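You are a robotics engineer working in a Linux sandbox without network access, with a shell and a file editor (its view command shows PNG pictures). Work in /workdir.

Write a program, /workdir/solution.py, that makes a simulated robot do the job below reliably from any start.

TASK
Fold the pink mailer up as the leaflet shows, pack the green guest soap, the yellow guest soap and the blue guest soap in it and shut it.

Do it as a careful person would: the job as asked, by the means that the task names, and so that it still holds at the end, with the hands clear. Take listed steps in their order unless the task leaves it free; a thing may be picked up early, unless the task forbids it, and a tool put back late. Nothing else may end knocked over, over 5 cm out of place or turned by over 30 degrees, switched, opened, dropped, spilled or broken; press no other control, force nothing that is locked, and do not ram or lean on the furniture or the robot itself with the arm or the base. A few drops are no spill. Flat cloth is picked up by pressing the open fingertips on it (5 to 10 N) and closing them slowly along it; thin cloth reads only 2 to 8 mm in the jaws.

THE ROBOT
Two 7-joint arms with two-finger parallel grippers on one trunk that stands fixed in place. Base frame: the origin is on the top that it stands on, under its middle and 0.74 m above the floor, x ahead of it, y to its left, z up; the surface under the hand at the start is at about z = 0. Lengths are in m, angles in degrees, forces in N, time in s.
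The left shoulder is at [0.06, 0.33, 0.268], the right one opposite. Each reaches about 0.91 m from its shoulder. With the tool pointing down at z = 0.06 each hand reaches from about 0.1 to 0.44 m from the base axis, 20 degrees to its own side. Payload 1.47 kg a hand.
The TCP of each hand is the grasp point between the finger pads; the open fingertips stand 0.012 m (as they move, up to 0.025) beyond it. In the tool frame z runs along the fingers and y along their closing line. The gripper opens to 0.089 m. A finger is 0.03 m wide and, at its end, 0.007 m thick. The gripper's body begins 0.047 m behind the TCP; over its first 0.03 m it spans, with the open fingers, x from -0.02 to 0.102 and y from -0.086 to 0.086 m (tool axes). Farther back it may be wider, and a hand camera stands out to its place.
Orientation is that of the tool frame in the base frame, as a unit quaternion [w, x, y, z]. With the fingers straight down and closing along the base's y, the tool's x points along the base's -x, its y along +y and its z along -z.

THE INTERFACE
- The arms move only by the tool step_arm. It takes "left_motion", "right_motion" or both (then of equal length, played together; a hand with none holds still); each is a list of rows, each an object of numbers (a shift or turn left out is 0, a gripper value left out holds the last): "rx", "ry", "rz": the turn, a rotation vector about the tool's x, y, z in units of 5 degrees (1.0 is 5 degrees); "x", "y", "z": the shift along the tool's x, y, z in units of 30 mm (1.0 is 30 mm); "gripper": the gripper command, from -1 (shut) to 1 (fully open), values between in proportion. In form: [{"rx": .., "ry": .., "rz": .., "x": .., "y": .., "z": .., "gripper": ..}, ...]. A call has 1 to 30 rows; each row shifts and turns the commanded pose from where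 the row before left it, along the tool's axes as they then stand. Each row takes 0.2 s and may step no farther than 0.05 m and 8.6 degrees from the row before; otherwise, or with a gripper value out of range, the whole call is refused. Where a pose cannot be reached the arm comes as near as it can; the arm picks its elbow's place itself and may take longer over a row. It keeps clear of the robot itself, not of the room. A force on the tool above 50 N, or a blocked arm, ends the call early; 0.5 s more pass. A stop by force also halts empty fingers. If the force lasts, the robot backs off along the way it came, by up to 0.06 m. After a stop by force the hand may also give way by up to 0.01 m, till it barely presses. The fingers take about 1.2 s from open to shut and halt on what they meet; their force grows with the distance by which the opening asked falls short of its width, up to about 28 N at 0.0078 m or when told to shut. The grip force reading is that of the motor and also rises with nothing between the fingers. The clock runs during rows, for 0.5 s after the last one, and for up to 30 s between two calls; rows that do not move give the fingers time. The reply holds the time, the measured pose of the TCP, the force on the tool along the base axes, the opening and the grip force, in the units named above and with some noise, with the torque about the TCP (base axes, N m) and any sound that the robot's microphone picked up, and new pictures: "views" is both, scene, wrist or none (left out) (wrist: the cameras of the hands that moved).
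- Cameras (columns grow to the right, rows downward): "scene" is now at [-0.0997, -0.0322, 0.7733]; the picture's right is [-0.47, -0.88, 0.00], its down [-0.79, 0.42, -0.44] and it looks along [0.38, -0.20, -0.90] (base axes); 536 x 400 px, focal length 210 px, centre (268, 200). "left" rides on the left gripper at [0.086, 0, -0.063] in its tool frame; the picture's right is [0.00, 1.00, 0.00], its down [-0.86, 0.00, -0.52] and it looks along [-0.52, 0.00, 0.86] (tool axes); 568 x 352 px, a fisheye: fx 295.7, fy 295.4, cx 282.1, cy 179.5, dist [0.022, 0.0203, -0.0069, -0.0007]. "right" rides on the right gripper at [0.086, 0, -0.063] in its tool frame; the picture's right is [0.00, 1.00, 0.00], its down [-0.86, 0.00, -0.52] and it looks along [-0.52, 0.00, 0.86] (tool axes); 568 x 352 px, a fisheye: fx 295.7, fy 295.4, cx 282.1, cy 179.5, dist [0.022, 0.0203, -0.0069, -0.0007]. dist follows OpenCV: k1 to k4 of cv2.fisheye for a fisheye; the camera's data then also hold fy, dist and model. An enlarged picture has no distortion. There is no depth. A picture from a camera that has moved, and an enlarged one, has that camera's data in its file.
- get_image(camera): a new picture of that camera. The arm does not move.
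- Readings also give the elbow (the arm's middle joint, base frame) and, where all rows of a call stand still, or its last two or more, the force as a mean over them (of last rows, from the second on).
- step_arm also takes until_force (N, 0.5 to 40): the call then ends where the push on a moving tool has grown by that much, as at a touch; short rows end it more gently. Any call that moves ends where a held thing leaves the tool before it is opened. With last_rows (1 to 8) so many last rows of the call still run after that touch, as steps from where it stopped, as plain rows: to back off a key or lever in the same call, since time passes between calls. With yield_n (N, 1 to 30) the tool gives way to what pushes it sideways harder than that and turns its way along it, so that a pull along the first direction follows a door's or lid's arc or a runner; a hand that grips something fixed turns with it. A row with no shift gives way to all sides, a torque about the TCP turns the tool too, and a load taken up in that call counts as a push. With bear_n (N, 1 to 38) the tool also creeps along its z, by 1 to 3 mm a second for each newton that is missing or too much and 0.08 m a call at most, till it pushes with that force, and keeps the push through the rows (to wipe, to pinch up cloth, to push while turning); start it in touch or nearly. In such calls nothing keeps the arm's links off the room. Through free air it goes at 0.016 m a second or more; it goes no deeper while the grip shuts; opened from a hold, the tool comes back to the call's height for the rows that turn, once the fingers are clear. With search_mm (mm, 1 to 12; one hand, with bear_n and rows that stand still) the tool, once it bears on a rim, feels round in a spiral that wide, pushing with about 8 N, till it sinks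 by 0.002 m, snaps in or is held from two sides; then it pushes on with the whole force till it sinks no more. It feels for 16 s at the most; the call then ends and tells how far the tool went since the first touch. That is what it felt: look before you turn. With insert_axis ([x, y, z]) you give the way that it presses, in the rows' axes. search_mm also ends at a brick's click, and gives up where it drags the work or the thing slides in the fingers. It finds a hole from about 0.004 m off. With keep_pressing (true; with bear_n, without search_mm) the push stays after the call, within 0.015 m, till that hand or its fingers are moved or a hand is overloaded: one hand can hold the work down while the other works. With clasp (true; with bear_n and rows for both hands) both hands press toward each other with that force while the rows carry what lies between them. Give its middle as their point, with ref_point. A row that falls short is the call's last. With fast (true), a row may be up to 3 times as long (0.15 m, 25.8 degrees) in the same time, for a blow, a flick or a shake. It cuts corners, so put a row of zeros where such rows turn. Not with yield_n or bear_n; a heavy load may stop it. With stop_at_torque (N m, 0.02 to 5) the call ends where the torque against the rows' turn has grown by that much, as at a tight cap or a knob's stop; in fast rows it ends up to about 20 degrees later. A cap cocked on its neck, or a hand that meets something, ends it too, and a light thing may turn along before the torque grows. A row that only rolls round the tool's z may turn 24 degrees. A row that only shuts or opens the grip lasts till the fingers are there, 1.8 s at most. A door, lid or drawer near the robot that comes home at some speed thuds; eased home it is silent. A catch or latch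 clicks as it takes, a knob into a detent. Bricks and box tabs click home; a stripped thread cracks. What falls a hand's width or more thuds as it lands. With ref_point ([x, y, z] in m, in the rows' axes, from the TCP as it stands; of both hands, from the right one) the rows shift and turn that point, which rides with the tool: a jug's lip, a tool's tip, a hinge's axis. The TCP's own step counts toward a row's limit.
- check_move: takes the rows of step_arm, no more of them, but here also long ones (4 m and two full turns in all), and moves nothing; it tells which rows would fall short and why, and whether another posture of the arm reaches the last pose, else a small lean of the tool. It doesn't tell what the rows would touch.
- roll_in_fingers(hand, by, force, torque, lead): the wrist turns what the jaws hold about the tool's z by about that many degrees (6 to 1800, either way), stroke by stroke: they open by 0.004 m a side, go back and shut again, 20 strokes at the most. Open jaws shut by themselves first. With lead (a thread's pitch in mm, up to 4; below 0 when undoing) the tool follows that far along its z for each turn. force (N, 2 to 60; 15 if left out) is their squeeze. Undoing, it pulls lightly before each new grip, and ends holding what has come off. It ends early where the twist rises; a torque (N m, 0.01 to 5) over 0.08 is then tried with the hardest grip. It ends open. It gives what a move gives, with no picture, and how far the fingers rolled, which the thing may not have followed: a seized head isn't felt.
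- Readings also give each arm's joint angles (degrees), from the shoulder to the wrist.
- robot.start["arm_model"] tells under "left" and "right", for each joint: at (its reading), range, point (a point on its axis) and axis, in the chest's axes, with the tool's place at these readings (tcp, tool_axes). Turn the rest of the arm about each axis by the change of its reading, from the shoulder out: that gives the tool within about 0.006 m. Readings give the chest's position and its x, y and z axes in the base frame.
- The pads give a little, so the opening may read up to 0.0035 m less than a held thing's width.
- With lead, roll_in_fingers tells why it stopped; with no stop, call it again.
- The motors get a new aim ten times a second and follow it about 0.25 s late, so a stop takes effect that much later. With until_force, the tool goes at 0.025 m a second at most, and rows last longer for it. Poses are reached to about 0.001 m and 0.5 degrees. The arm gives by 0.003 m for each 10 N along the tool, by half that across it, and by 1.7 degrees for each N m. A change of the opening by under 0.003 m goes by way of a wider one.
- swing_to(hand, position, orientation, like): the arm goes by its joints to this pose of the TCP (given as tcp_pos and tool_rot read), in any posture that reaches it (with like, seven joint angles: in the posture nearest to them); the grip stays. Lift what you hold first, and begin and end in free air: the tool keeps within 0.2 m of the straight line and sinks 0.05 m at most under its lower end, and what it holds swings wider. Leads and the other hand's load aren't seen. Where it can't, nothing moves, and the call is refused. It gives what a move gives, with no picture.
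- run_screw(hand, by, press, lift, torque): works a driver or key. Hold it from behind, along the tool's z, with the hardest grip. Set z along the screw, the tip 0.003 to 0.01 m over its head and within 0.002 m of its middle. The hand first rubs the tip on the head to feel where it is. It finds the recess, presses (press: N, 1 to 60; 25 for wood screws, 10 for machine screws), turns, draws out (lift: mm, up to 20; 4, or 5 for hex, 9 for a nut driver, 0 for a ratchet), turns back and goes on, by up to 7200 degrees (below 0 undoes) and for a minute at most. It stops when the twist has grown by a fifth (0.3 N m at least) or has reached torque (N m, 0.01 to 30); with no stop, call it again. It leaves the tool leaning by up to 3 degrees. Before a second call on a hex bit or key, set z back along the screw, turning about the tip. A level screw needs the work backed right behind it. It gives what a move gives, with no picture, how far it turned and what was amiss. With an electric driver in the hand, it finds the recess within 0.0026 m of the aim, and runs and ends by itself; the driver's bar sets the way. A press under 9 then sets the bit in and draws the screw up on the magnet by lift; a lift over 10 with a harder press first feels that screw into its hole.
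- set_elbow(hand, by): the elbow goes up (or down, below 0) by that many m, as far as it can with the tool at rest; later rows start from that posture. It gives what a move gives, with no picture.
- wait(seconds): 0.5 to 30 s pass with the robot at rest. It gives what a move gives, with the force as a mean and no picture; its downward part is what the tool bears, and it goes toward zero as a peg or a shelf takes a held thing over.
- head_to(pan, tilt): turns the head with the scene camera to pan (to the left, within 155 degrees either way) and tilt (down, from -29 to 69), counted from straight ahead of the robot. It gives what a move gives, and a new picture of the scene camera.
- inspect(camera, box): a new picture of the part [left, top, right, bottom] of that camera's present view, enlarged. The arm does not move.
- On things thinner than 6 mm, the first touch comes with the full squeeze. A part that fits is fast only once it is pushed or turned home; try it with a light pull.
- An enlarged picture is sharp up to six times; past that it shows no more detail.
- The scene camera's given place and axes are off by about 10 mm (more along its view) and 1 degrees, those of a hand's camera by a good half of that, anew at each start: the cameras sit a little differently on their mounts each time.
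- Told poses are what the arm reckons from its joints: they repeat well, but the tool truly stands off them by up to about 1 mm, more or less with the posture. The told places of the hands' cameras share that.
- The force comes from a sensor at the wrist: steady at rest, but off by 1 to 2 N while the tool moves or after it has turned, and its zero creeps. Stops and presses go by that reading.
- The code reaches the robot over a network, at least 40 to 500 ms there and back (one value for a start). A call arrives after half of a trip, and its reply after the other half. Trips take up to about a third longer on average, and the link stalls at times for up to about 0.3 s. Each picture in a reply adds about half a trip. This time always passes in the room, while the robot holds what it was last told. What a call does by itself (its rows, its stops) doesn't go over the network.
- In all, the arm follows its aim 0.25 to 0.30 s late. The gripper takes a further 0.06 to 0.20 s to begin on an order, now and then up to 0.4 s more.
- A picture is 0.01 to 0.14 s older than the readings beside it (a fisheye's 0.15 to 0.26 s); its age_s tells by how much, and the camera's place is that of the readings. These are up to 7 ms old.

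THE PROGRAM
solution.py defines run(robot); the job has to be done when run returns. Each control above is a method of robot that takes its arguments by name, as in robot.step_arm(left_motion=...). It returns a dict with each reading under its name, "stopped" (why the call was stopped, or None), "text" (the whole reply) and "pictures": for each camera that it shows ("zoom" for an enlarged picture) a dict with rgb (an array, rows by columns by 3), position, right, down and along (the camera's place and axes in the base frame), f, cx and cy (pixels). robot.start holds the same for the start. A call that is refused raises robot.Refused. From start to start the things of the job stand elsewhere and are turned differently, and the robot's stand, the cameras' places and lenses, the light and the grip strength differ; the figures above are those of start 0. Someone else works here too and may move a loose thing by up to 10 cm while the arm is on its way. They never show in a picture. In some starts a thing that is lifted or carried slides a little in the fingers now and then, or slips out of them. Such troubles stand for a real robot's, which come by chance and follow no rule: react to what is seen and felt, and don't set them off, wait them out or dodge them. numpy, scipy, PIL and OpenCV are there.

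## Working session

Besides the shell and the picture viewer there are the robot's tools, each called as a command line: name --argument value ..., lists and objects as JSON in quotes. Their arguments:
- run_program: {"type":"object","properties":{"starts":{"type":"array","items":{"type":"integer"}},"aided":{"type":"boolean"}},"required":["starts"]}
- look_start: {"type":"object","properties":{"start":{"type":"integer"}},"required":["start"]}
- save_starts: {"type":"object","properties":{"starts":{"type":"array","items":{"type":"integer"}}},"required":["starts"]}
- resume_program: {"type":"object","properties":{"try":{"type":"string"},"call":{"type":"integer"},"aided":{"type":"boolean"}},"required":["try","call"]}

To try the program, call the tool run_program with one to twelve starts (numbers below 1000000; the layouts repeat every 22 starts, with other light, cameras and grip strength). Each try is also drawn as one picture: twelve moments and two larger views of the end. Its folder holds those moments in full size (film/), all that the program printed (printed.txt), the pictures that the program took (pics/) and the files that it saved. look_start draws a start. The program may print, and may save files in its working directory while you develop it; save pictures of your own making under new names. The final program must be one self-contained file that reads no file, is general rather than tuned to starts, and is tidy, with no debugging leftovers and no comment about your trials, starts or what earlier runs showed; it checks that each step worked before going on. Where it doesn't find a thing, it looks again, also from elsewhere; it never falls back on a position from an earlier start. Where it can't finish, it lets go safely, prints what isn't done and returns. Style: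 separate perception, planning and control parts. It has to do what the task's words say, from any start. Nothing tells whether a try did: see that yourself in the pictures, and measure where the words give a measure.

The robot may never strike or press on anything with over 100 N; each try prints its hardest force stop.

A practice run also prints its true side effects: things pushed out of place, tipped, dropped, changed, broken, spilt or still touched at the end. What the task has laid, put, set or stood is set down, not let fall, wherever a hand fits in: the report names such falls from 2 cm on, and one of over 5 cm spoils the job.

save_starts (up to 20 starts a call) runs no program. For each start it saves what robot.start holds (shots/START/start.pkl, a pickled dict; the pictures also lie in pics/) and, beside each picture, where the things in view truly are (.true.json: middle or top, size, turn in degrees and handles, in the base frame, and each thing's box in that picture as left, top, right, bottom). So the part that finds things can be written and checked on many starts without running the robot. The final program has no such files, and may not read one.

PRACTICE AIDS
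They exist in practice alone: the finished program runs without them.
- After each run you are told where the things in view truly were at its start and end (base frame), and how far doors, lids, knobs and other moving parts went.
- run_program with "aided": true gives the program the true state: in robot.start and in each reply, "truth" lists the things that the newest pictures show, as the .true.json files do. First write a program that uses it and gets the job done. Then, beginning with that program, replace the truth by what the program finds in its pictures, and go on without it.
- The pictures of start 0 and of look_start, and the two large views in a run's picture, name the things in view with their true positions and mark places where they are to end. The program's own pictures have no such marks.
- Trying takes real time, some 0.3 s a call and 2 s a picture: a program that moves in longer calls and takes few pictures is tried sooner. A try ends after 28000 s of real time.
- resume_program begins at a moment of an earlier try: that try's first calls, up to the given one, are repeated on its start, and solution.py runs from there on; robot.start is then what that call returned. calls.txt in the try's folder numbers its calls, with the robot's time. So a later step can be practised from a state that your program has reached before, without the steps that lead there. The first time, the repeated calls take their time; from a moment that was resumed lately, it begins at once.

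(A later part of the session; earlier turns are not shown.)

```bash
cd /workdir && cat src/c_planning.py | sed -n 1,330p
```

```text
# ======================================================================================================
# Planning: the strokes that fold the card, where to work, and how the arms get there
# ======================================================================================================
# Card springs back by about two fifths of a fold, so each crease is bent well past where it is to stay.

CRUISE = 250                                # height of the fingertips between jobs, above the standing lid
AHEAD = Frame(0, 0, -90)                    # the mailer is worked on with its lid away from the robot
LOOKOUT = (240, 305, 330, 90, 12, -5)
STANDBY = (365, 330, 330, 90, 0, -5)
OUTLOOKS = ((330, 300, 330, 90, -20, 0), (130, 260, 290, 10, 0, 0), (200, 310, 250, 250, 12, 10), LOOKOUT)
SWIVELS = np.arange(-30, 61, 5)             # the leans of the elbow to choose from
BERTH = 10                                  # the robot keeps its hands this much farther from its bases
UPRIGHT = 90.8                              # slope of the lid while a side is folded
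SLOTS, SLOT_Y = (-55, 55, 0), 4             # where the soaps lie in the box
CLASP_LIFT = 2.5
LOW_LIFT, HIGH_LIFT = 28, 70                # a soap is carried over the table and over the box's wall

# Spots on opposite edges where a finger of the left hand and one of the right can take the flat blank between them:
# X, Y and the bearing of the push.
CLASPS = ([((-X, Y, 0), (X, Y, 180)) for X, Y in ((87.5, 223), (135.7, 165), (147, 77), (147, -77))]
          + [((front, -104.5, 90), (end, 250, 270)) for front, end in ((80, 55), (-30, 55), (30, -55), (-80, -55))])
CLASPS = np.array(CLASPS + [spots[::-1] for spots in CLASPS])
BLANK_MIDDLE = np.array([0, 52])
BLANK_CORNERS = np.array([(side * X, Y, 0) for side in NAME for X, Y in (
    (50, -104), (123, -101), (147, -88), (214, -47), (217, 0), (214, 47), (147, 88), (136, 182), (82, 244), (30, 250))])


def sweep(start, end, step):
    return np.linspace(start, end, 1 + max(1, math.ceil(abs(end - start) / step)))


def through(*stages):
    return [values for a, b in zip(stages, stages[1:]) for values in np.linspace(a, b, 9)]


def card_point(folds, panel, X, Y, inward=0):
    """Where a point of the flat blank gets to in the mailer's frame, and the way its panel faces."""
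    axes, origin = Mailer(0, 0, 0, folds).panel_frames()[panel]
    return axes @ [X, Y, inward] + origin, axes[:, 2]


def lid_slope(folds):
    return folds["back"] + folds["lid"]


def tuck_slope(folds):
    return lid_slope(folds) + folds["tuck"]


def lid_chord(folds):
    """The slope of the line from the back crease to the end of the tuck."""
    return bearing(card_point(folds, "tuck", 0, 250)[0][1:] - [51.5, HALF_CARD])


def side_chord(folds, side):
    """The slope of the line from a side flap's root to its end."""
    X, _, z = card_point(folds, ("inner", side), side * 214.2, 0)[0]
    return bearing([side * X - 103.2, z - HALF_CARD])


def side_curl(folds, side):
    return folds["top", side] + folds["inner", side]


def finger_behind(mailer, side, contact, camera, out=0, back=0):
    """The pose in which shut fingertips touch a panel's outer face."""
    point, inward = contact
    pose = mailer.pose(side, *point, camera, out, back)
    outward, axes = -np.append(mailer.way(side * inward[0], inward[1]), inward[2]), tool_axes(pose)
    pose[:3] += outward * (BLADE * abs(outward @ axes[:, 0]) + PAD * abs(outward @ axes[:, 1]))
    return pose


def lid_finger(mailer, side, X, radius, slope, drop=0, lean=0):
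    """A fingertip behind the lid, placed by its distance and slope from the back crease."""
    return mailer.pose(side, X, 51.5 + radius * cos(slope), radius * sin(slope) - drop, TO_FRONT, back=lean,
                       at=(BLADE + 1, 0, 0))


def loosen_lid(mailer, side, bearing_pose):
    """From a fingertip that bears on the tuck's end, up by friction and down again: that leaves the end raised."""
    _, Y, z = mailer.local(bearing_pose[:3])
    radius = Y - 51.5 - BLADE - 1.5
    slopes = [0.5, 1, 2, 3, *sweep(4, 30, 2), 25, 22, 18, 14]
    return ([lid_finger(mailer, side, 0, radius - 2 * (slope / 24) ** 2, slope, -z) for slope in slopes]
            + [lid_finger(mailer, side, 0, 198, 10), lid_finger(mailer, side, 0, 204, 6)])


def raise_lid(mailer, side):
    """From under the raised end of the tuck, up to a right angle and back."""
    def finger(radius, slope):
        drop = np.interp(slope, [2.5, 15, 50, 70], [7, 11, 5, 9])
        return lid_finger(mailer, side, 30, radius, slope, drop, min(22, (slope - 2.5) * 2.5))

    return ([finger(204, 2.5), finger(199, 2.5)] + [finger(194, slope) for slope in sweep(2.5, 95, 3.5)]
            + [finger(195, slope) for slope in sweep(85, 50, 9)] + [finger(212, 50), finger(255, 60)])


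def stand_lid(mailer, side, top):
    """Pushes the leaning lid forward to the slope `top`."""
    rest = min(lid_chord(mailer.folds), 85)
    return [shifted(lid_finger(mailer, side, -30, 198.5, rest, 10), mailer.way(0, 9))] + [
        lid_finger(mailer, side, -30, np.interp(slope, [90, 140], [186, 163]), slope) for slope in sweep(rest, top, 5)]


def trim_lid(mailer, side, slope):
    """Pushes the standing lid to that slope, from behind or from the front."""
    rest = lid_chord(mailer.folds)
    sense = np.sign(slope - rest)
    return [mailer.pose(side, 40, 51.5 + 184 * cos(stage), 184 * sin(stage), TO_FRONT, at=(sense * (BLADE + HALF_CARD), 0, 0))
            for stage in (rest - 5 * sense, *sweep(rest, slope, 1), slope, slope, rest, rest - 3 * sense)]


def overfold_back(mailer, side):
    """Lays the lid forward, slides down its back and bends the back wall itself, which spares the lid's crease."""
    return stand_lid(mailer, side, 140) + [lid_finger(mailer, side, -30, radius, slope, -HALF_CARD) for radius, slope in (
        (140, 138), (120, 137), (100, 136), (82, 134), (65, 131), (48, 128), (48, 134), (48, 140), (48, 146), (48, 150))]


class Edge:
    """The free edge of a flat flap, as the fingers that pry it up meet it."""

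    def __init__(self, mailer, side, crease, out, along, length, gap):
        self.upright, self.length = mailer.pose(side, *crease, 0, TO_FRONT, gap=gap), length
        self.depth, self.span = (PAD, 2 * BLADE) if out[0] else (BLADE, gap + 2 * PAD)
        self.out, self.along = (np.append(mailer.way(side * X, Y), 0) for X, Y in (out, along))

    def pose(self, fold, push, corner=1, below=0, twist=5, roll=0, lean=0):
        """One corner of the fingertips, `push` into the edge and `below` it."""
        aside = self.along * corner * self.span / 2
        pose = self.upright.copy()
        pose[3:6] += [twist * np.cross(self.out, self.along)[2], *(self.out * lean - self.along * roll)[:2]]
        out, up = spin(fold) @ [self.length, -HALF_CARD] + spin(-lean) @ [0, -below] + [-push, HALF_CARD]
        turned = tool_axes(pose) @ tool_axes(self.upright).T
        pose[:3] += self.out * out + aside + [0, 0, up] - turned @ (aside - self.out * self.depth)
        return pose

    def pry(self, push, harder, top, rise=7):
        """One corner lifts the edge by friction; the other stays low, takes it over and carries it up."""
        first, roll = (math.degrees(math.asin(ratio)) for ratio in (rise / self.length, (rise - 0.5) / self.span))
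        path = [self.pose(first * k, push + harder * min(1, 2 * k), roll=roll * k) for k in np.linspace(0.1, 1, 7)]
        push += harder
        path += [self.pose(first, push, twist=twist, roll=roll) for twist in (2, 0)]
        return path + [self.pose(first + (top - first) * k, push * np.interp(k, [0.4, 1], [1, 0.6]), -1, rise - 0.5, -3,
                                 roll * max(0, 1 - 2 * k), 8 * min(1, 2.5 * k)) for k in np.linspace(0, 1, 16) ** 1.15]

    def follow(self, folds, pushes):
        """Goes with the raised edge; near the top the hand leans away from the lid."""
        return [self.pose(fold, push, -1, 8, 0, np.interp(fold, [60, 85], [0, 18]), np.interp(fold, [60, 85], [8, 0]))
                for fold, push in np.broadcast(folds, pushes)]


def front_edge(mailer, side):
    return Edge(mailer, side, (74, -51.5), (0, -1), (1, 0), 53, 28)


def side_edge(mailer, side):
    return Edge(mailer, side, (103.2, 29), (1, 0), (0, 1), 111, 0)


def front_finger(mailer, side, fold, clear, X=70):
    below = np.interp(fold, [60, 90], [18, 8])
    _, Y, z = card_point({"front": fold}, "front", 0, -104.5 + below * (fold >= 90), -HALF_CARD)[0]
    return mailer.pose(side, X, Y - BLADE - clear, max(2.5, z - below * (fold < 90)), TO_FRONT)


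def fold_front(mailer, side, top, X=70):
    rest = min(mailer.folds["front"], 75)
    return [front_finger(mailer, side, rest, 8, X)] + [front_finger(mailer, side, fold, -2, X) for fold in sweep(rest, top, 6)]


def leave_front(mailer, side, top):
    return [front_finger(mailer, side, fold, 0) for fold in sweep(top - 8, 70, 12)] + [
        at_height(front_finger(mailer, side, 70, 0), 75)]


def ear_finger(mailer, side, wall, fold, clear=0, radius=36, camera=TO_FRONT, out=0, back=0):
    ear, sense = (wall + " ear", RIGHT), PANELS[wall][2][1]
    Y = sense * (51.5 + np.interp(fold, [70, 130], [22, 15 if wall == "back" else 8]))
    contact = card_point({wall: 87, ear: fold}, ear, 100 + radius, Y, -HALF_CARD - clear)
    return finger_behind(mailer, side, contact, camera, out, back)


def fold_back_ear(mailer, side):
    """The way in and the way out. A first stroke from under the wing brings the ear to where a finger fits behind it."""
    def slanted(fold, clear=0):
        return ear_finger(mailer, side, "back", fold, clear, 42, 210, 38, 8)

    def upright(fold, clear=0):
        return ear_finger(mailer, side, "back", fold, clear, np.interp(fold, [35, 90], [50, 36]),
                          back=np.interp(fold, [35, 158], [-25, -30]))

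    first = [drawn_back(slanted(-12, 6), 50), slanted(-12, 6), *map(slanted, sweep(-4, 64, 8)), slanted(64, 8)]
    round_it = [mailer.pose(side, 178, -3, 24, 200, 8, 6), mailer.pose(side, 168, -5, 35, 260, -3, -9)]
    return (first + round_it + [upright(32, 7), *map(upright, sweep(32, 172, 7))],
            [*map(upright, sweep(160, 100, 12)), upright(92, 12), mailer.pose(side, 125, -15, 90, TO_FRONT, back=-20)])


def fold_front_ear(mailer, side):
    def finger(fold, clear=0):
        return ear_finger(mailer, side, "front", fold, clear, back=np.interp(fold, [30, 70, 110, 150], [0, -12, -12, 0]))

    return ([at_height(finger(-20, 8), 90), finger(-20, 8), *map(finger, sweep(-10, 172, 7))],
            [*map(finger, sweep(160, 100, 12)), finger(92, 12), mailer.pose(side, 115, -35, 90, TO_FRONT)])


def side_grip(mailer, side, X, z, gap):
    """Fingers astride a side; the hand leans if the plug on its back would not pass the top of the standing lid."""
    overhang = 39 - card_point(mailer.folds, "tuck", 0, 250)[0][1]
    return mailer.pose(side, X, -24, z, TO_FRONT, back=-np.clip(0.6 * overhang, 0, 8), gap=gap)


def roll_side(mailer, side):
    """Shut fingers roll the side flap over the ears and open on top of it.

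    An open finger gives way to a push on its back, so the fingers stay shut for as long as they push sideways.
    """
    outer, top, inner = (("outer", RIGHT), ("top", RIGHT), ("inner", RIGHT))
    rest, bent = mailer.folds["outer", side], max(side_curl(mailer.folds, side), 0)

    def finger(fold, bend, clear=0):
        X, _, z = card_point({outer: fold, top: bend / 2, inner: bend / 2}, inner, 214.2, 0, -HALF_CARD)[0]
        slope = max(90, fold + bend)
        return side_grip(mailer, side, X + clear + PAD - 10 * cos(slope), max(2, z - 10 * sin(slope)), 0)

    return ([finger(rest, bent, 20)] + [finger(fold, bent) for fold in sweep(rest, 90, 5)]
            + [finger(90, bend) for bend in sweep(bent, 88, 8)]
            + [side_grip(mailer, side, 63.5 + 18.5 * gap / 54, 62, gap) for gap in sweep(0, 54, 4.5)])


def roll_curled_side(mailer, side):
    """A flap that has sprung back curled is taken between the open fingers; the outer one stands it up."""
    def fingers(fold, gap=72, out=0, clear=0):
        return mailer.pose(side, 104.2 + 58 * cos(fold) + clear, -24, max(2, 58 * sin(fold) - 10), TO_FRONT, out,
                           gap=gap, at=(0, -gap / 2, 0))

    rest = min(mailer.folds["outer", side], 80)
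    return ([fingers(rest, clear=9), *map(fingers, sweep(rest, 90, 5))]
            + [fingers(90, gap, 18) for gap in sweep(72, 54, 4.5)])


def hook_side(mailer, side):
    """The inner finger hooks the rolled flap's end down into the box."""
    return [side_grip(mailer, side, 82, z, 54) for z in (62, 62, 62, 58, 54, 48, 42)]


def pinch_side(mailer, side):
    """Goes down astride the rolled flap and shuts on it, which stands the inner wall upright."""
    return [side_grip(mailer, side, *values) for values in (
        (86.5, 41, 54), (86.5, 40, 38), (86.5, 12, 38), (92, 12, 38), (92, 12, 26), (96, 12, 26), (96, 12, 18),
        (100, 12, 18), (100, 12, 3))]


def tuck_grip(mailer, side, X, gap, above=0, depth=25, **folds):
    folds = {**mailer.folds, **folds}
    _, Y, z = card_point(folds, "tuck", 0, 204.3 + depth + above)[0]
    return mailer.pose(side, X, Y, z, TO_MIDDLE, back=90 - tuck_slope(folds), gap=gap)


def tuck_finger(side, mailer, clear):
    """A finger that hangs past the edge of the raised tuck."""
    _, Y, z = card_point(mailer.folds, "tuck", 0, 223)[0]
    thickness = np.interp(z, [7, 11], [PAD, 13.4])
    return mailer.pose(side, 87.5 + thickness + clear, Y + 7 * sin(tuck_slope(mailer.folds)), max(0, z - 26), TO_FRONT)


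def edge_finger(spot, camera, lean, mailer, clear):
    """A finger on the table, flat against the blank's edge and leaning along it."""
    edge = Frame(*mailer.point(*spot[:2])[:2], mailer.yaw + spot[2])
    return edge.pose(RIGHT, -PAD - clear, -12 * np.sign(lean), BLADE * abs(sin(lean)), camera, back=lean)


def dig_risk(side, path):
    """Above zero where a fingertip that bears on the table would rub away from its arm's base, and so dig in."""
    path = np.array(path)[:, :2]
    steps, arms = np.diff(path, axis=0), path[1:] - BASE[side]
    return max(min(50 - abs(wrap(bearing(step) - bearing(arm))), (400 - np.linalg.norm(arm)) / 4)
               for step, arm in zip(steps, arms))


def finger_path(finger, stages):
    path = [finger(stage, 8) for stage in stages]
    return [drawn_back(path[0], 150), *path, drawn_back(path[-1], 150)]


def slide(mailer, start, goal):
    """The mailer at stages along its way from one place to another."""
    stages = 5 + int(abs(wrap(goal.yaw - start.yaw)) / 6)
    return [mailer.moved(start.toward(goal, part)) for part in np.linspace(0, 1, stages)]


def fold_wing(mailer, side):
    def finger(fold, clear=0):
        wing = ("wing", RIGHT)
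        contact = card_point({**mailer.folds, wing: fold}, wing, 129, 170.5, -HALF_CARD - clear)
        return finger_behind(mailer, side, contact, TO_FRONT, np.interp(fold, [90, 140], [15, 0]),
                             np.interp(fold, [20, 80], [0, -15]))

    return ([finger(-8, 8), *map(finger, sweep(0, 163, 7))],
            [*map(finger, sweep(151, 91, 12)), finger(80, 12), shifted(finger(80, 12), z=60)])


def fold_tuck(mailer, side):
    """A fingertip on the bent tuck's edge takes it round, and lets it come back."""
    def finger(more, tuck):
        _, Y, z = card_point({**mailer.folds, "lid": mailer.folds["lid"] + more, "tuck": tuck}, "tuck", 0, 250, -HALF_CARD)[0]
        return mailer.pose(side, -25, Y, z, TO_FRONT, back=-15)

    path = [finger(*folds) for folds in through((0, mailer.folds["tuck"]), (3, 55), (5, 100), (0, 60))]
    return [shifted(path[0], z=10)] + path


def tuck_in(mailer, side):
    """Astride the tuck's crease, the front finger curls the tuck under; the back one then brings the lid down."""
    def fingers(slope, tuck, depth):
        folds = {**mailer.folds, "lid": slope - mailer.folds["back"], "tuck": tuck}
        _, Y, z = card_point(folds, "tuck", 0, 204.3 + depth, -HALF_CARD)[0]
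        return mailer.pose(side, -10, Y, z, TO_END, back=-15, gap=45, at=(0, 22.5, 0))

    path = [fingers(*stage) for stage in through((lid_slope(mailer.folds), mailer.folds["tuck"], 32), (146, 70, 32),
                                                 (147, 127, 32), (155, 131, 28), (167, 114, 19))]
    return [shifted(path[0], z=10)] + path + [shifted(path[-1], mailer.way(0, Y), z)
                                              for Y, z in through((0, 0), (-18, -2), (-19, -16))]


def lower_lid(mailer, side, slope):
    """Comes down on the lid and turns it to that slope."""
    def finger(lid, clear=0):
```

```bash
cd /workdir && cat src/c_planning.py | sed -n 331,700p; cat src/d_control.py
```

```text
        _, Y, z = card_point({**mailer.folds, "lid": lid}, "lid", 0, 192.5, -HALF_CARD - clear)[0]
        return mailer.pose(side, -25, Y, z, TO_FRONT, at=(BLADE, 0, 0))

    return [finger(mailer.folds["lid"], 10), *map(finger, sweep(mailer.folds["lid"], slope - mailer.folds["back"], 2.5))]


def is_packed(mailer, soap):
    corners = mailer.local(soap.placed(block_points((-35, 35), (-22.5, 22.5))))
    return (abs(corners - [0, SLOT_Y]) <= [87, 46]).all()


class Grasp:
    """One hand's hold on a soap: `quarter` turns from along it, and a lean toward the hand's camera."""

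    def __init__(self, side, quarter, lean):
        self.kind = self.side, self.quarter, self.lean = side, quarter, lean
        self.width = SOAP_SIZE[1 - quarter % 2]
        self.open, self.tight = min(WIDE, self.width + 21), self.width - 8

    def pose(self, soap, lift, gap):
        along = Frame(*soap.xy, soap.yaw + 90 * self.quarter)
        return along.pose(RIGHT, 8 * np.sign(self.lean), 0, lift + 9 + BLADE * abs(sin(self.lean)),
                          TO_END, self.lean, gap=gap)


class Planner:
    """Chooses places, grasps and postures that keep the arms clear of the room and of the things."""

    def __init__(self, start):
        self.arms = {side: Arm(start["arm_model"][NAME[side]], np.array(start["chest position"])) for side in NAME}
        self.low, self.high = np.array([-260.0, -425]), np.array([590.0, 425])
        self.scene, self.lead, self.stations, self.failures = None, LEFT, {}, []

    def lay_out(self, scene):
        """Sets where the mailer lies for each stage. The lead hand is the one with more of the table beside it."""
        table, self.scene = scene.table, scene
        self.low[1], self.high[1] = min(-440, table.low[1] - 38), max(440, table.high[1] + 38)
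        self.lead = LEFT if table.high[1] > -table.low[1] else RIGHT
        aside, edge = -self.lead, table.high[0]
        flat = min(100, table.free_ahead(-5 * aside, 45) - 298, table.free_ahead(10 * aside, 90) - 260)
        if edge < flat + 265:
            flat = max(flat, edge - 175)
        self.stations["flat"] = Frame(flat, 10 * aside, AHEAD.yaw)
        for name, x, y, from_edge, lane, half_width, from_things in (
                ("lid", 205, 100, 70, 100, 120, 188), ("front", 255, 15, 40, 15, 120, 95),
                (-self.lead, 275, 90, 25, -75, 45, 104), (self.lead, 275, -55, 25, 110, 45, 104),
                ("shut", 275, 130, 25, 130, 110, 80)):
            x = min(x, edge - from_edge, table.free_ahead(lane * aside, half_width) - from_things)
            self.stations[name] = Frame(x, y * aside, AHEAD.yaw)

    def leeway(self, side, joints):
        """How far postures are from the mast, the other arm, where walls may stand and what the joints allow."""
        arm = self.arms[side]
        points, axes, _ = arm.forward(joints)
        (*_, upper, elbow, wrist, _, hand, _), axes = points.swapaxes(0, 1), axes.swapaxes(0, 1)
        links = np.array([upper, elbow + 50 * axes[3], elbow - 50 * axes[3], *np.linspace(elbow, wrist, 5)[1:-1],
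                          wrist + 30 * axes[5], wrist - 30 * axes[5], hand])[..., :2]
        room = [(links - self.low).min(2), (self.high - links).min(2), np.linalg.norm(links, axis=2) - 15,
                215 - side * links[..., 1]]
        return np.minimum(np.min(room, (0, 1)) - 50, 4 * arm.play(joints))

    def way_in(self, side, pose):
        """From a gate on the arm's own side, where it can swing freely, round its base to above a pose."""
        base = BASE[side]
        radius, heading = np.linalg.norm(pose[:2] - base), bearing(pose[:2] - base)
        twist, gate = wrap(pose[3] - heading), 10 * side
        stages = np.linspace([280, gate, CRUISE, gate + np.clip(twist, -140, 140), 0, 0, pose[6]],
                             [radius, heading, max(CRUISE, pose[2]), heading + twist, *pose[4:]],
                             2 + int(abs(gate - heading) / 12))
        return [np.array([*(base + spin(heading)[:, 0] * radius), *rest]) for radius, heading, *rest in stages]

    def rehearse(self, side, path):
        """The best posture at the gate for the way in, along a path and out again."""
        trip = self.way_in(side, path[0]) + path + self.way_in(side, path[-1])[::-1]
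        return self.best_posture(side, sampled(trip, 45, 15))

    def best_posture(self, side, poses):
        """The least leeway on the way through some poses, and the posture at the first that leaves most of it."""
        arm = self.arms[side]
        first, reached = arm.postures(poses[0], SWIVELS)
        joints, least = first.copy(), np.where(reached, 30.0, -100)
        for pose in poses:
            going = least > -40
            if going.any():
                joints[going], reached = arm.follow(joints[going], pose)
                least[going] = np.where(reached, np.minimum(least[going], self.leeway(side, joints[going])), -100)
        least[1:] = np.minimum(least[1:], least[:-1] + 5)           # a swing may end a little short of its swivel
        best = np.argmax(least - 0.1 * abs(SWIVELS - 20))
        return least[best], first[best]

    def is_free(self, side, path, margin=4):
        points = np.vstack([hand_points(pose) for pose in sampled(self.way_in(side, path[0]) + path, 40, 20)])
        room = min(self.scene.room_around(points, BERTH).min(), self.scene.to_soaps(points).min())
        return room > margin and self.rehearse(side, path)[0] > 0

    def turning_places(self):
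        """Places in the middle of the table by way of which the flat blank can be turned round."""
        x = min(self.scene.table.high[0] - 75, 250)
        return [Frame(*([x - back, y] - spin(yaw) @ BLANK_MIDDLE), yaw)
                for back in (0, 40, 80) for y in (0, -70, 70) for yaw in range(0, 360, 10)]

    def likely_clasps(self, start, goal):
        """The clasps that, by a rough test, have room all the way from one place to another."""
        scene, table = self.scene, self.scene.table
        stages = [start.toward(goal, part) for part in np.linspace(0, 1, 7)]
        corners = np.array([stage.placed(BLANK_CORNERS) for stage in stages])
        room = np.minimum(table.at(table.to_thing, corners), scene.to_soaps(corners)).min(1)
        if room.min() < min(10, room[0] - 1):
            return []
        tips = np.stack([stage.placed(CLASPS * [1, 1, 0]) for stage in stages], 2)
        arms = tips[..., :2] - POSTS[1:, None]
        reach, across = np.linalg.norm(arms, axis=-1), (tips[:, 0] - tips[:, 1])[:, None]
        apart = (arms[..., 0] * across[..., 1] - arms[..., 1] * across[..., 0]) / reach
        beyond = (arms * across[..., :2]).sum(-1) / reach * [[-1], [1]]
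        good = ((reach > 105) & (reach < 580) & (arms[..., 0] > 0.15 * reach) & (np.maximum(apart, beyond) > 110)
                & (scene.room_around(tips + [0, 0, 80]) > 30))
        return CLASPS[good.all((1, 2))]

    def leans(self, side, spot, stages):
        """The leans at which a finger at that spot keeps its wrist off the arm's base and spares the table's edge."""
        for lean in (0, 12, -12, 22, -22, 32, -32):
            path = [edge_finger(spot, 90, lean, stage, 8) for stage in stages]
            if (all(np.linalg.norm(drawn_back(pose, 300)[:2] - BASE[side]) > 240 for pose in path)
                    and self.scene.table.spares_edge(path)):
                yield lean

    def clasping_fingers(self, spots, stages):
        """A finger of each hand that can stay at its spot on the blank's edge through those stages, or None."""
        leans, fingers = [list(self.leans(side, spot, stages)) for side, spot in zip(NAME, spots)], {}
        for side, spot, choice in zip(NAME, spots, leans if all(leans) else ()):
            for lean, camera in itertools.product(choice, (90 * side, -90 * side)):
                fingers[side] = functools.partial(edge_finger, spot, camera, lean)
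                if self.is_free(side, finger_path(fingers[side], stages)):
                    break
            else:
                return None
        return fingers or None

    def next_slide(self, station):
        """The stages and the two fingers of the first in the shortest series of slides to a station."""
        mailer, count = self.scene.mailer, itertools.count()
        if lid_chord(mailer.folds) > 8:
            return slide(mailer, mailer, station), {side: functools.partial(tuck_finger, side) for side in NAME}

        def slides_from(start, cost, first):
            for goal in unreached:
                if abs(wrap(goal.yaw - start.yaw)) < 85:
                    left = (goal is not station) * (0.5 + goal.off(station, 400) / 400)
                    heapq.heappush(queue, (cost + left, next(count), cost + 1, start, goal, first))

        queue, unreached = [], [station, *self.turning_places()]
        slides_from(mailer, 0, None)
        while queue:
            *_, cost, start, goal, first = heapq.heappop(queue)
            for spots in self.likely_clasps(start, goal) if goal in unreached else ():
                stages = slide(mailer, start, goal)
                fingers = self.clasping_fingers(spots, stages)
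                if fingers:
                    if goal is station:
                        return first or (stages, fingers)
                    unreached.remove(goal)
                    slides_from(goal, cost, first or (stages, fingers))
                    break
        raise Trouble("there is no room to slide the blank")

    def in_the_way(self, soap, margin=25):
        """Whether a soap lies where the unfolded mailer will be or pass."""
        mailer, points = self.scene.mailer, soap.placed(block_points((-35, 35), (-22.5, 22.5), (0, 0)))
        places = [self.stations[name] for name in ("lid", "front", LEFT, RIGHT)]
        if abs(wrap(mailer.yaw - AHEAD.yaw)) > 85:
            places += self.turning_places()[:36:2]
        if lid_slope(mailer.folds) < 30:
            places += slide(mailer, mailer, self.stations["flat"])
        return Mailer(0, 0, 0).distance(np.vstack([place.local(points) for place in places])).min() < margin

    def _passes(self, colour, grasp, stages, gap):
        """Whether hand and soap keep clear through the stages, each a place of the soap and its lift."""
        scene = self.scene
        hand = np.vstack([hand_points(grasp.pose(soap, lift, gap)) for soap, lift in stages])
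        load = [soap.placed(block_points((-35, 35), (-22.5, 22.5), (lift, lift + 20))) for soap, lift in stages if lift > 9]
        points = np.vstack([hand, *load])
        near = points[(np.linalg.norm(points[:, :2] - scene.mailer.xy, axis=1) < 280) & (points[:, 2] < 210)]
        return (min(scene.room_around(points).min(), scene.room_around(hand, BERTH).min()) > 8
                and scene.to_soaps(points, colour).min() > 2
                and (scene.mailer.distance(near) > np.where(near[:, 2] > 20, 11, 2.5)).all())

    def nearer_side(self, place):
        return min(NAME, key=lambda side: np.linalg.norm(place.xy - BASE[side]))

    def grasps(self, colour, soap, quarters, leans):
        sides = [self.nearer_side(soap)] + [-self.nearer_side(soap)] * (abs(soap.xy[1]) < 260).item()
        choices = [Grasp(side, quarter, lean) for side, lean, quarter in itertools.product(sides, leans, quarters)]
        for grasp in sorted(choices, key=lambda grasp: self.failures.count((colour, grasp.kind))):
            for grasp.open in (grasp.open, grasp.width + 9):
                if self._passes(colour, grasp, [(soap, 0), (soap, 9)], grasp.open):
                    if self.rehearse(grasp.side, [grasp.pose(soap, 0, grasp.open)])[0] > 4:
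                        yield grasp
                    break

    def route(self, colour, grasp, ending):
        """A short, low and clear way for a soap round the arm's base and on through the stages of `ending`, or None."""
        soap, base = self.scene.soaps[colour], BASE[grasp.side]

        def polar(place, lift):
            heading = bearing(place.xy - base)
            return np.array([np.linalg.norm(place.xy - base), heading, wrap(place.yaw + 90 * grasp.quarter - heading), lift])

        def stage(node):
            radius, heading, twist, lift = origin + cell * node
            return Frame(*(base + spin(heading)[:, 0] * radius), heading + twist - 90 * grasp.quarter), lift

        def is_clear(node):
            return self._passes(colour, grasp, [stage(node)], grasp.width)

        origin, cell = polar(soap, LOW_LIFT), np.array([20, 4, 15, HIGH_LIFT - LOW_LIFT])
        goal, steps = np.round((polar(*ending[0]) - origin) / cell), np.array(list(itertools.product((-1, 0, 1), repeat=4)))
        queue, seen = [(0, 0, [(0, 0, 0, 0)])], set()
        while queue and len(seen) < 1500:
            _, cost, nodes = heapq.heappop(queue)
            last = nodes[-1]
            if last in seen or cost and is_clear(last) and not is_clear(np.mean(nodes[-2:], 0)):
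                continue
            seen.add(last)
            if cost and not is_clear(last):
                continue
            if (last == goal).all():
                stages = [(soap, 0), (soap, LOW_LIFT), *map(stage, nodes[1:-1]), *ending]
                path = [grasp.pose(place, lift, grasp.tight) for place, lift in stages]
                return path if self.rehearse(grasp.side, path)[0] > 0 else None
            for node in last + steps[last[3] + steps[:, 3] >= 0]:
                spent = cost + np.linalg.norm(node - last) + 0.3 * node[3] ** 2
                heapq.heappush(queue, (spent + 3 * np.linalg.norm(node - goal), spent, nodes + [tuple(node)]))
        return None

    def packing(self, colour):
        """A grasp and a path that take a soap to a free place in the box, or None."""
        mailer, soaps = self.scene.mailer, self.scene.soaps
        others = [mailer.local(soap.xy)[0] for name, soap in soaps.items() if name != colour and is_packed(mailer, soap)]
        slot = max(SLOTS, key=lambda X: min([abs(X - other) for other in others] + [45]))
        for grasp in self.grasps(colour, soaps[colour], (0, 2), (15,)):
            ending = [(Frame(*mailer.point(X, Y)[:2], mailer.yaw - 90 - 90 * grasp.quarter), lift)
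                      for X, Y, lift in ((140 * grasp.side, -20, HIGH_LIFT), (slot, -10, HIGH_LIFT),
                                         (slot, SLOT_Y - 2, HIGH_LIFT), (slot, SLOT_Y, 3))]
            path = self.route(colour, grasp, ending)
            if path:
                return grasp, path
        return None

    def parking_spots(self, colour, grasp):
        """Spots out of the mailer's way where a grasp can leave a soap, and from where it can be packed."""
        scene, table, soap, base = self.scene, self.scene.table, self.scene.soaps[colour], BASE[grasp.side]
        spots = [(Frame(*(base + spin(heading)[:, 0] * radius), heading + twist), twist)
                 for radius in (180, 210, 250, 290, 330, 370) for heading in range(-100, 101, 5)
                 for twist in range(-180, 180, 45 if radius > 240 else 180)]
        spots.sort(key=lambda entry: entry[0].off(soap, 10) + 120 * abs(sin(entry[1])))
        for spot, twist in spots:
            if (table.at(table.inset, spot.xy) > 42 and table.at(table.to_thing, spot.xy) > 65
                    and spot.off(soap, 35) > 30 and scene.to_soaps(spot.point(0, 0), colour) > 50
                    and np.linalg.norm(drawn_back(grasp.pose(spot, 0, 0), 250)[:2] - base) > 235
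                    and not self.in_the_way(spot, 37) and self._passes(colour, grasp, [(spot, 0)], grasp.width + 12)
                    and self.rehearse(grasp.side, [grasp.pose(spot, 0, grasp.open)])[0] > 4
                    and any(self.grasps(colour, spot, (0 if abs(twist) <= 90 else 2,), (15,)))):
                yield spot

    def parking(self, colour):
        """A grasp and a path that set a soap aside, or None."""
        for grasp in self.grasps(colour, self.scene.soaps[colour], (0, 2, 1, 3), (0, 15, -15, 22, -22, 30, -30, -42)):
            for spot in itertools.islice(self.parking_spots(colour, grasp), 0, 15, 3):
                path = self.route(colour, grasp, [(spot, LOW_LIFT), (spot, 0)])
                if path:
                    return grasp, path
        return None


# ======================================================================================================
# Control: moving the hands and feeling for contact
# ======================================================================================================

class Hands:
    """Drives both hands by poses, and keeps track of what they were last told."""

    def __init__(self, robot):
        self.robot, self.last = robot, robot.start
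        self.aim = {side: self.measured(side) for side in NAME}
        self.heard, self.busy = "", LEFT

    def call(self, name, **arguments):
        try:
            reply = getattr(self.robot, name)(**arguments)
        except self.robot.Refused as refusal:
            raise Trouble(str(refusal)) from None
        if "left_tcp_pos" in reply:
            self.last = reply
        self.heard += reply["text"]
        return reply

    def wait(self, seconds=0.5):
        self.call("wait", seconds=seconds)

    def gap(self, side):
        return self.last[NAME[side] + "_grip_width"] * 1000

    def force(self, side):
        return np.array(self.last.get(NAME[side] + "_mean force", self.last[NAME[side] + "_wrist_force"]))

    def measured(self, side, gap=None):
        w, x, y, z = self.last[NAME[side] + "_tool_rot"]
        axes = Rotation.from_quat([x, y, z, w]).as_matrix()
        gap, tail = self.gap(side) if gap is None else gap, -axes[:, 2]
        tip = np.array(self.last[NAME[side] + "_tcp_pos"]) * 1000 - tail * finger_reach(gap)
        lean = spin(bearing(tail))[:, 0] * math.degrees(math.acos(min(1, tail[2])))
        return np.array([*tip, bearing(turn([lean[1], -lean[0], 0]) @ axes[:, 0]), *lean, gap])

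    def swing(self, side, pose, joints):
        """Goes through free air to a pose, in the posture given."""
        self.grip(side, pose[6])
        tcp, axes = tcp_of(pose)
        x, y, z, w = Rotation.from_matrix(axes).as_quat().tolist()
        reply = self.call("swing_to", hand=NAME[side], position=(tcp / 1000).tolist(), orientation=[w, x, y, z],
                          like=joints.tolist())
        if reply["stopped"]:
            self.aim[side] = self.measured(side, pose[6])
            raise Trouble(reply["stopped"])
        self.aim[side] = pose

    def grip(self, side, gap):
        if gap != self.aim[side][6]:
            self.move({side: with_gap(self.aim[side], gap)})

    def _row(self, side, pose):
        (start, before), (end, after) = tcp_of(self.aim[side]), tcp_of(pose)
        rotation = np.degrees(Rotation.from_matrix(before.T @ after).as_rotvec())
        values = np.append(before.T @ (end - start) / 30, rotation / 5).round(7)
        row = dict(zip(("x", "y", "z", "rx", "ry", "rz"), values.tolist()))
        if pose[6] != self.aim[side][6]:
            row["gripper"] = float(np.clip(2 * pose[6] / WIDE - 1, -1, 1))
        self.aim[side] = pose
        return row

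    def _timed(self, paths, pace):
        """The poses row by row. The arms lag and would cut a sharp corner, so they rest there."""
        paths = {side: np.vstack([self.aim[side], path]) for side, path in paths.items()}
        rows, speed = {side: [] for side in paths}, None
        for leg in range(1, max(map(len, paths.values()))):
            ends = {side: path[np.minimum([leg - 1, leg], len(path) - 1)] for side, path in paths.items()}
            steps = max(steps_needed(a, b, pace) for a, b in ends.values())
            before, speed = speed, np.array([b[:3] - a[:3] for a, b in ends.values()]) / steps
            corner = leg > 1 and np.linalg.norm(speed - before) > 12
            for side, (a, b) in ends.items():
                rows[side] += [a] * (2 if corner else 0) + between(a, b, steps)
        return rows

    def move(self, paths, pace=35, alarms=6):
        """Moves one hand or both together through poses, by at most `pace` a row.

        Card that springs off a finger is reported as a lost load and halts both hands; so many alarms are passed over.
        """
        rest, self.busy = self._timed(paths, pace), min(paths)
        while any(rest.values()):
            rows = {NAME[side] + "_motion": [self._row(side, pose) for pose in rest[side][:30]] for side in rest}
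            reply = self.call("step_arm", **rows)
            if reply["stopped"] or "short by" in reply["text"] or "out of reach" in reply["text"]:
                row = re.search(r"row (\d+)", reply["text"])
                rest = {side: path[int(row.group(1)) - 1 if row else 0:] for side, path in rest.items()}
                idle = {side: self.aim[side] for side in NAME if side not in rest}
                self.aim = {side: self.measured(side, rest.get(side, [self.aim[side]])[0][6]) for side in NAME}
                if "left the tool" not in reply["text"]:
                    raise Blocked(reply["stopped"] or "a pose is out of reach")
                if not alarms:
                    raise Trouble(reply["stopped"])
                if idle:
                    self.move(idle, 2, alarms - 1)
                return self.move(rest, pace + 1, alarms - 1)
            rest = {side: path[30:] for side, path in rest.items()}

    def settle(self, *sides):
        """In free air, takes out what the hands have drifted from their aims."""
        goals = {side: self.aim[side] for side in sides}
        for _ in range(2):
            now = {side: self.measured(side, goal[6]) for side, goal in goals.items()}
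            off = {side: goal for side, goal in goals.items() if np.abs(pose_change(now[side], goal)).max() > 0.8}
            if off:
                self.aim.update({side: now[side] for side in off})
                self.move(off)

    def go(self, goals):
        self.move(goals)
        self.settle(*goals)

    def touch(self, poses):
        """Lands the fingertips gently on the table; gives the height at which each came to rest."""
        self.move({side: [shifted(pose, z=z) for z in (6, 4, 3, *np.arange(2.4, -2.1, -0.4))]
                   for side, pose in poses.items()})
        return {side: self.measured(side)[2] for side in poses}

    def press(self, side, force, brace=(0, 0)):
        """Presses on flat card below the hand, with no sideways load but `brace`."""
        pose, zero = self.aim[side], self.force(side)
        self.move({side: [at_height(pose, z) for z in (8, 6, 5, *np.arange(4.4, 1.9, -0.4), 1, -0.5, -2)]})
        felt = self.force(side) - zero
        more = force / max(felt[2], 8)
        self.move({side: shifted(at_height(pose, max(-14, 2.3 - 4.3 * more)), (felt[:2] * more + brace) / 2.3)}, 2)
        felt = self.force(side) - zero
        deeper = max(-14.5 - self.aim[side][2], min(0, felt[2] - force) / 3)
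        self.move({side: shifted(self.aim[side], (felt[:2] + brace) / 3.5, deeper)}, 2)

    def bear(self, side, way, force):
        """Lands 5 mm before an edge and pushes on it with that force; gives the depth of the push."""
        pose, zero = self.aim[side], self.force(side)[:2] @ way
        start, depth = at_height(pose, self.touch({side: at_height(pose, 0)})[side] - 0.6), force / 2.2
        for _ in range(4):
            self.move({side: [at_height(self.aim[side], start[2]), shifted(start, way * (5 + depth))]}, 2)
            lacking = force - (zero - self.force(side)[:2] @ way)
            if lacking < 0.8:
                return depth
            depth += min(3, lacking / 1.5)
        raise Trouble("the card's edge was not felt")

    def pinch(self, side, thickest):
        """Shuts the fingers on card."""
        self.grip(side, 0)
        if not 0.8 < self.gap(side) < thickest:
            raise Trouble("the fingers did not close on the card")

    def holds(self, side, width):
        return abs(self.gap(side) - width) < 4

    def set_down(self, side, path, width):
        """Carries a thing of that width along a path and lowers it gently at the end."""
        if not self.holds(side, width):
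            raise Trouble("the fingers did not close on the soap")
        self.move({side: path[:-1]}, 16, alarms=0)
        self.settle(side)
        self.move({side: shifted(path[-1], z=8)}, 8, alarms=0)
        self.move({side: shifted(path[-1], z=-0.5)}, 1)

    def rise(self, side, height=CRUISE):
        """Lets go of any card and takes the hand straight up."""
        if self.aim[side][2] < height - 15:
            if self.aim[side][6] < 25 and self.gap(side) > 0.8:
                self.grip(side, max(30, self.gap(side) + 15))
            self.move({side: [shifted(self.aim[side], z=z) for z in (4, 8, 14)] + [at_height(self.aim[side], height)]})
```

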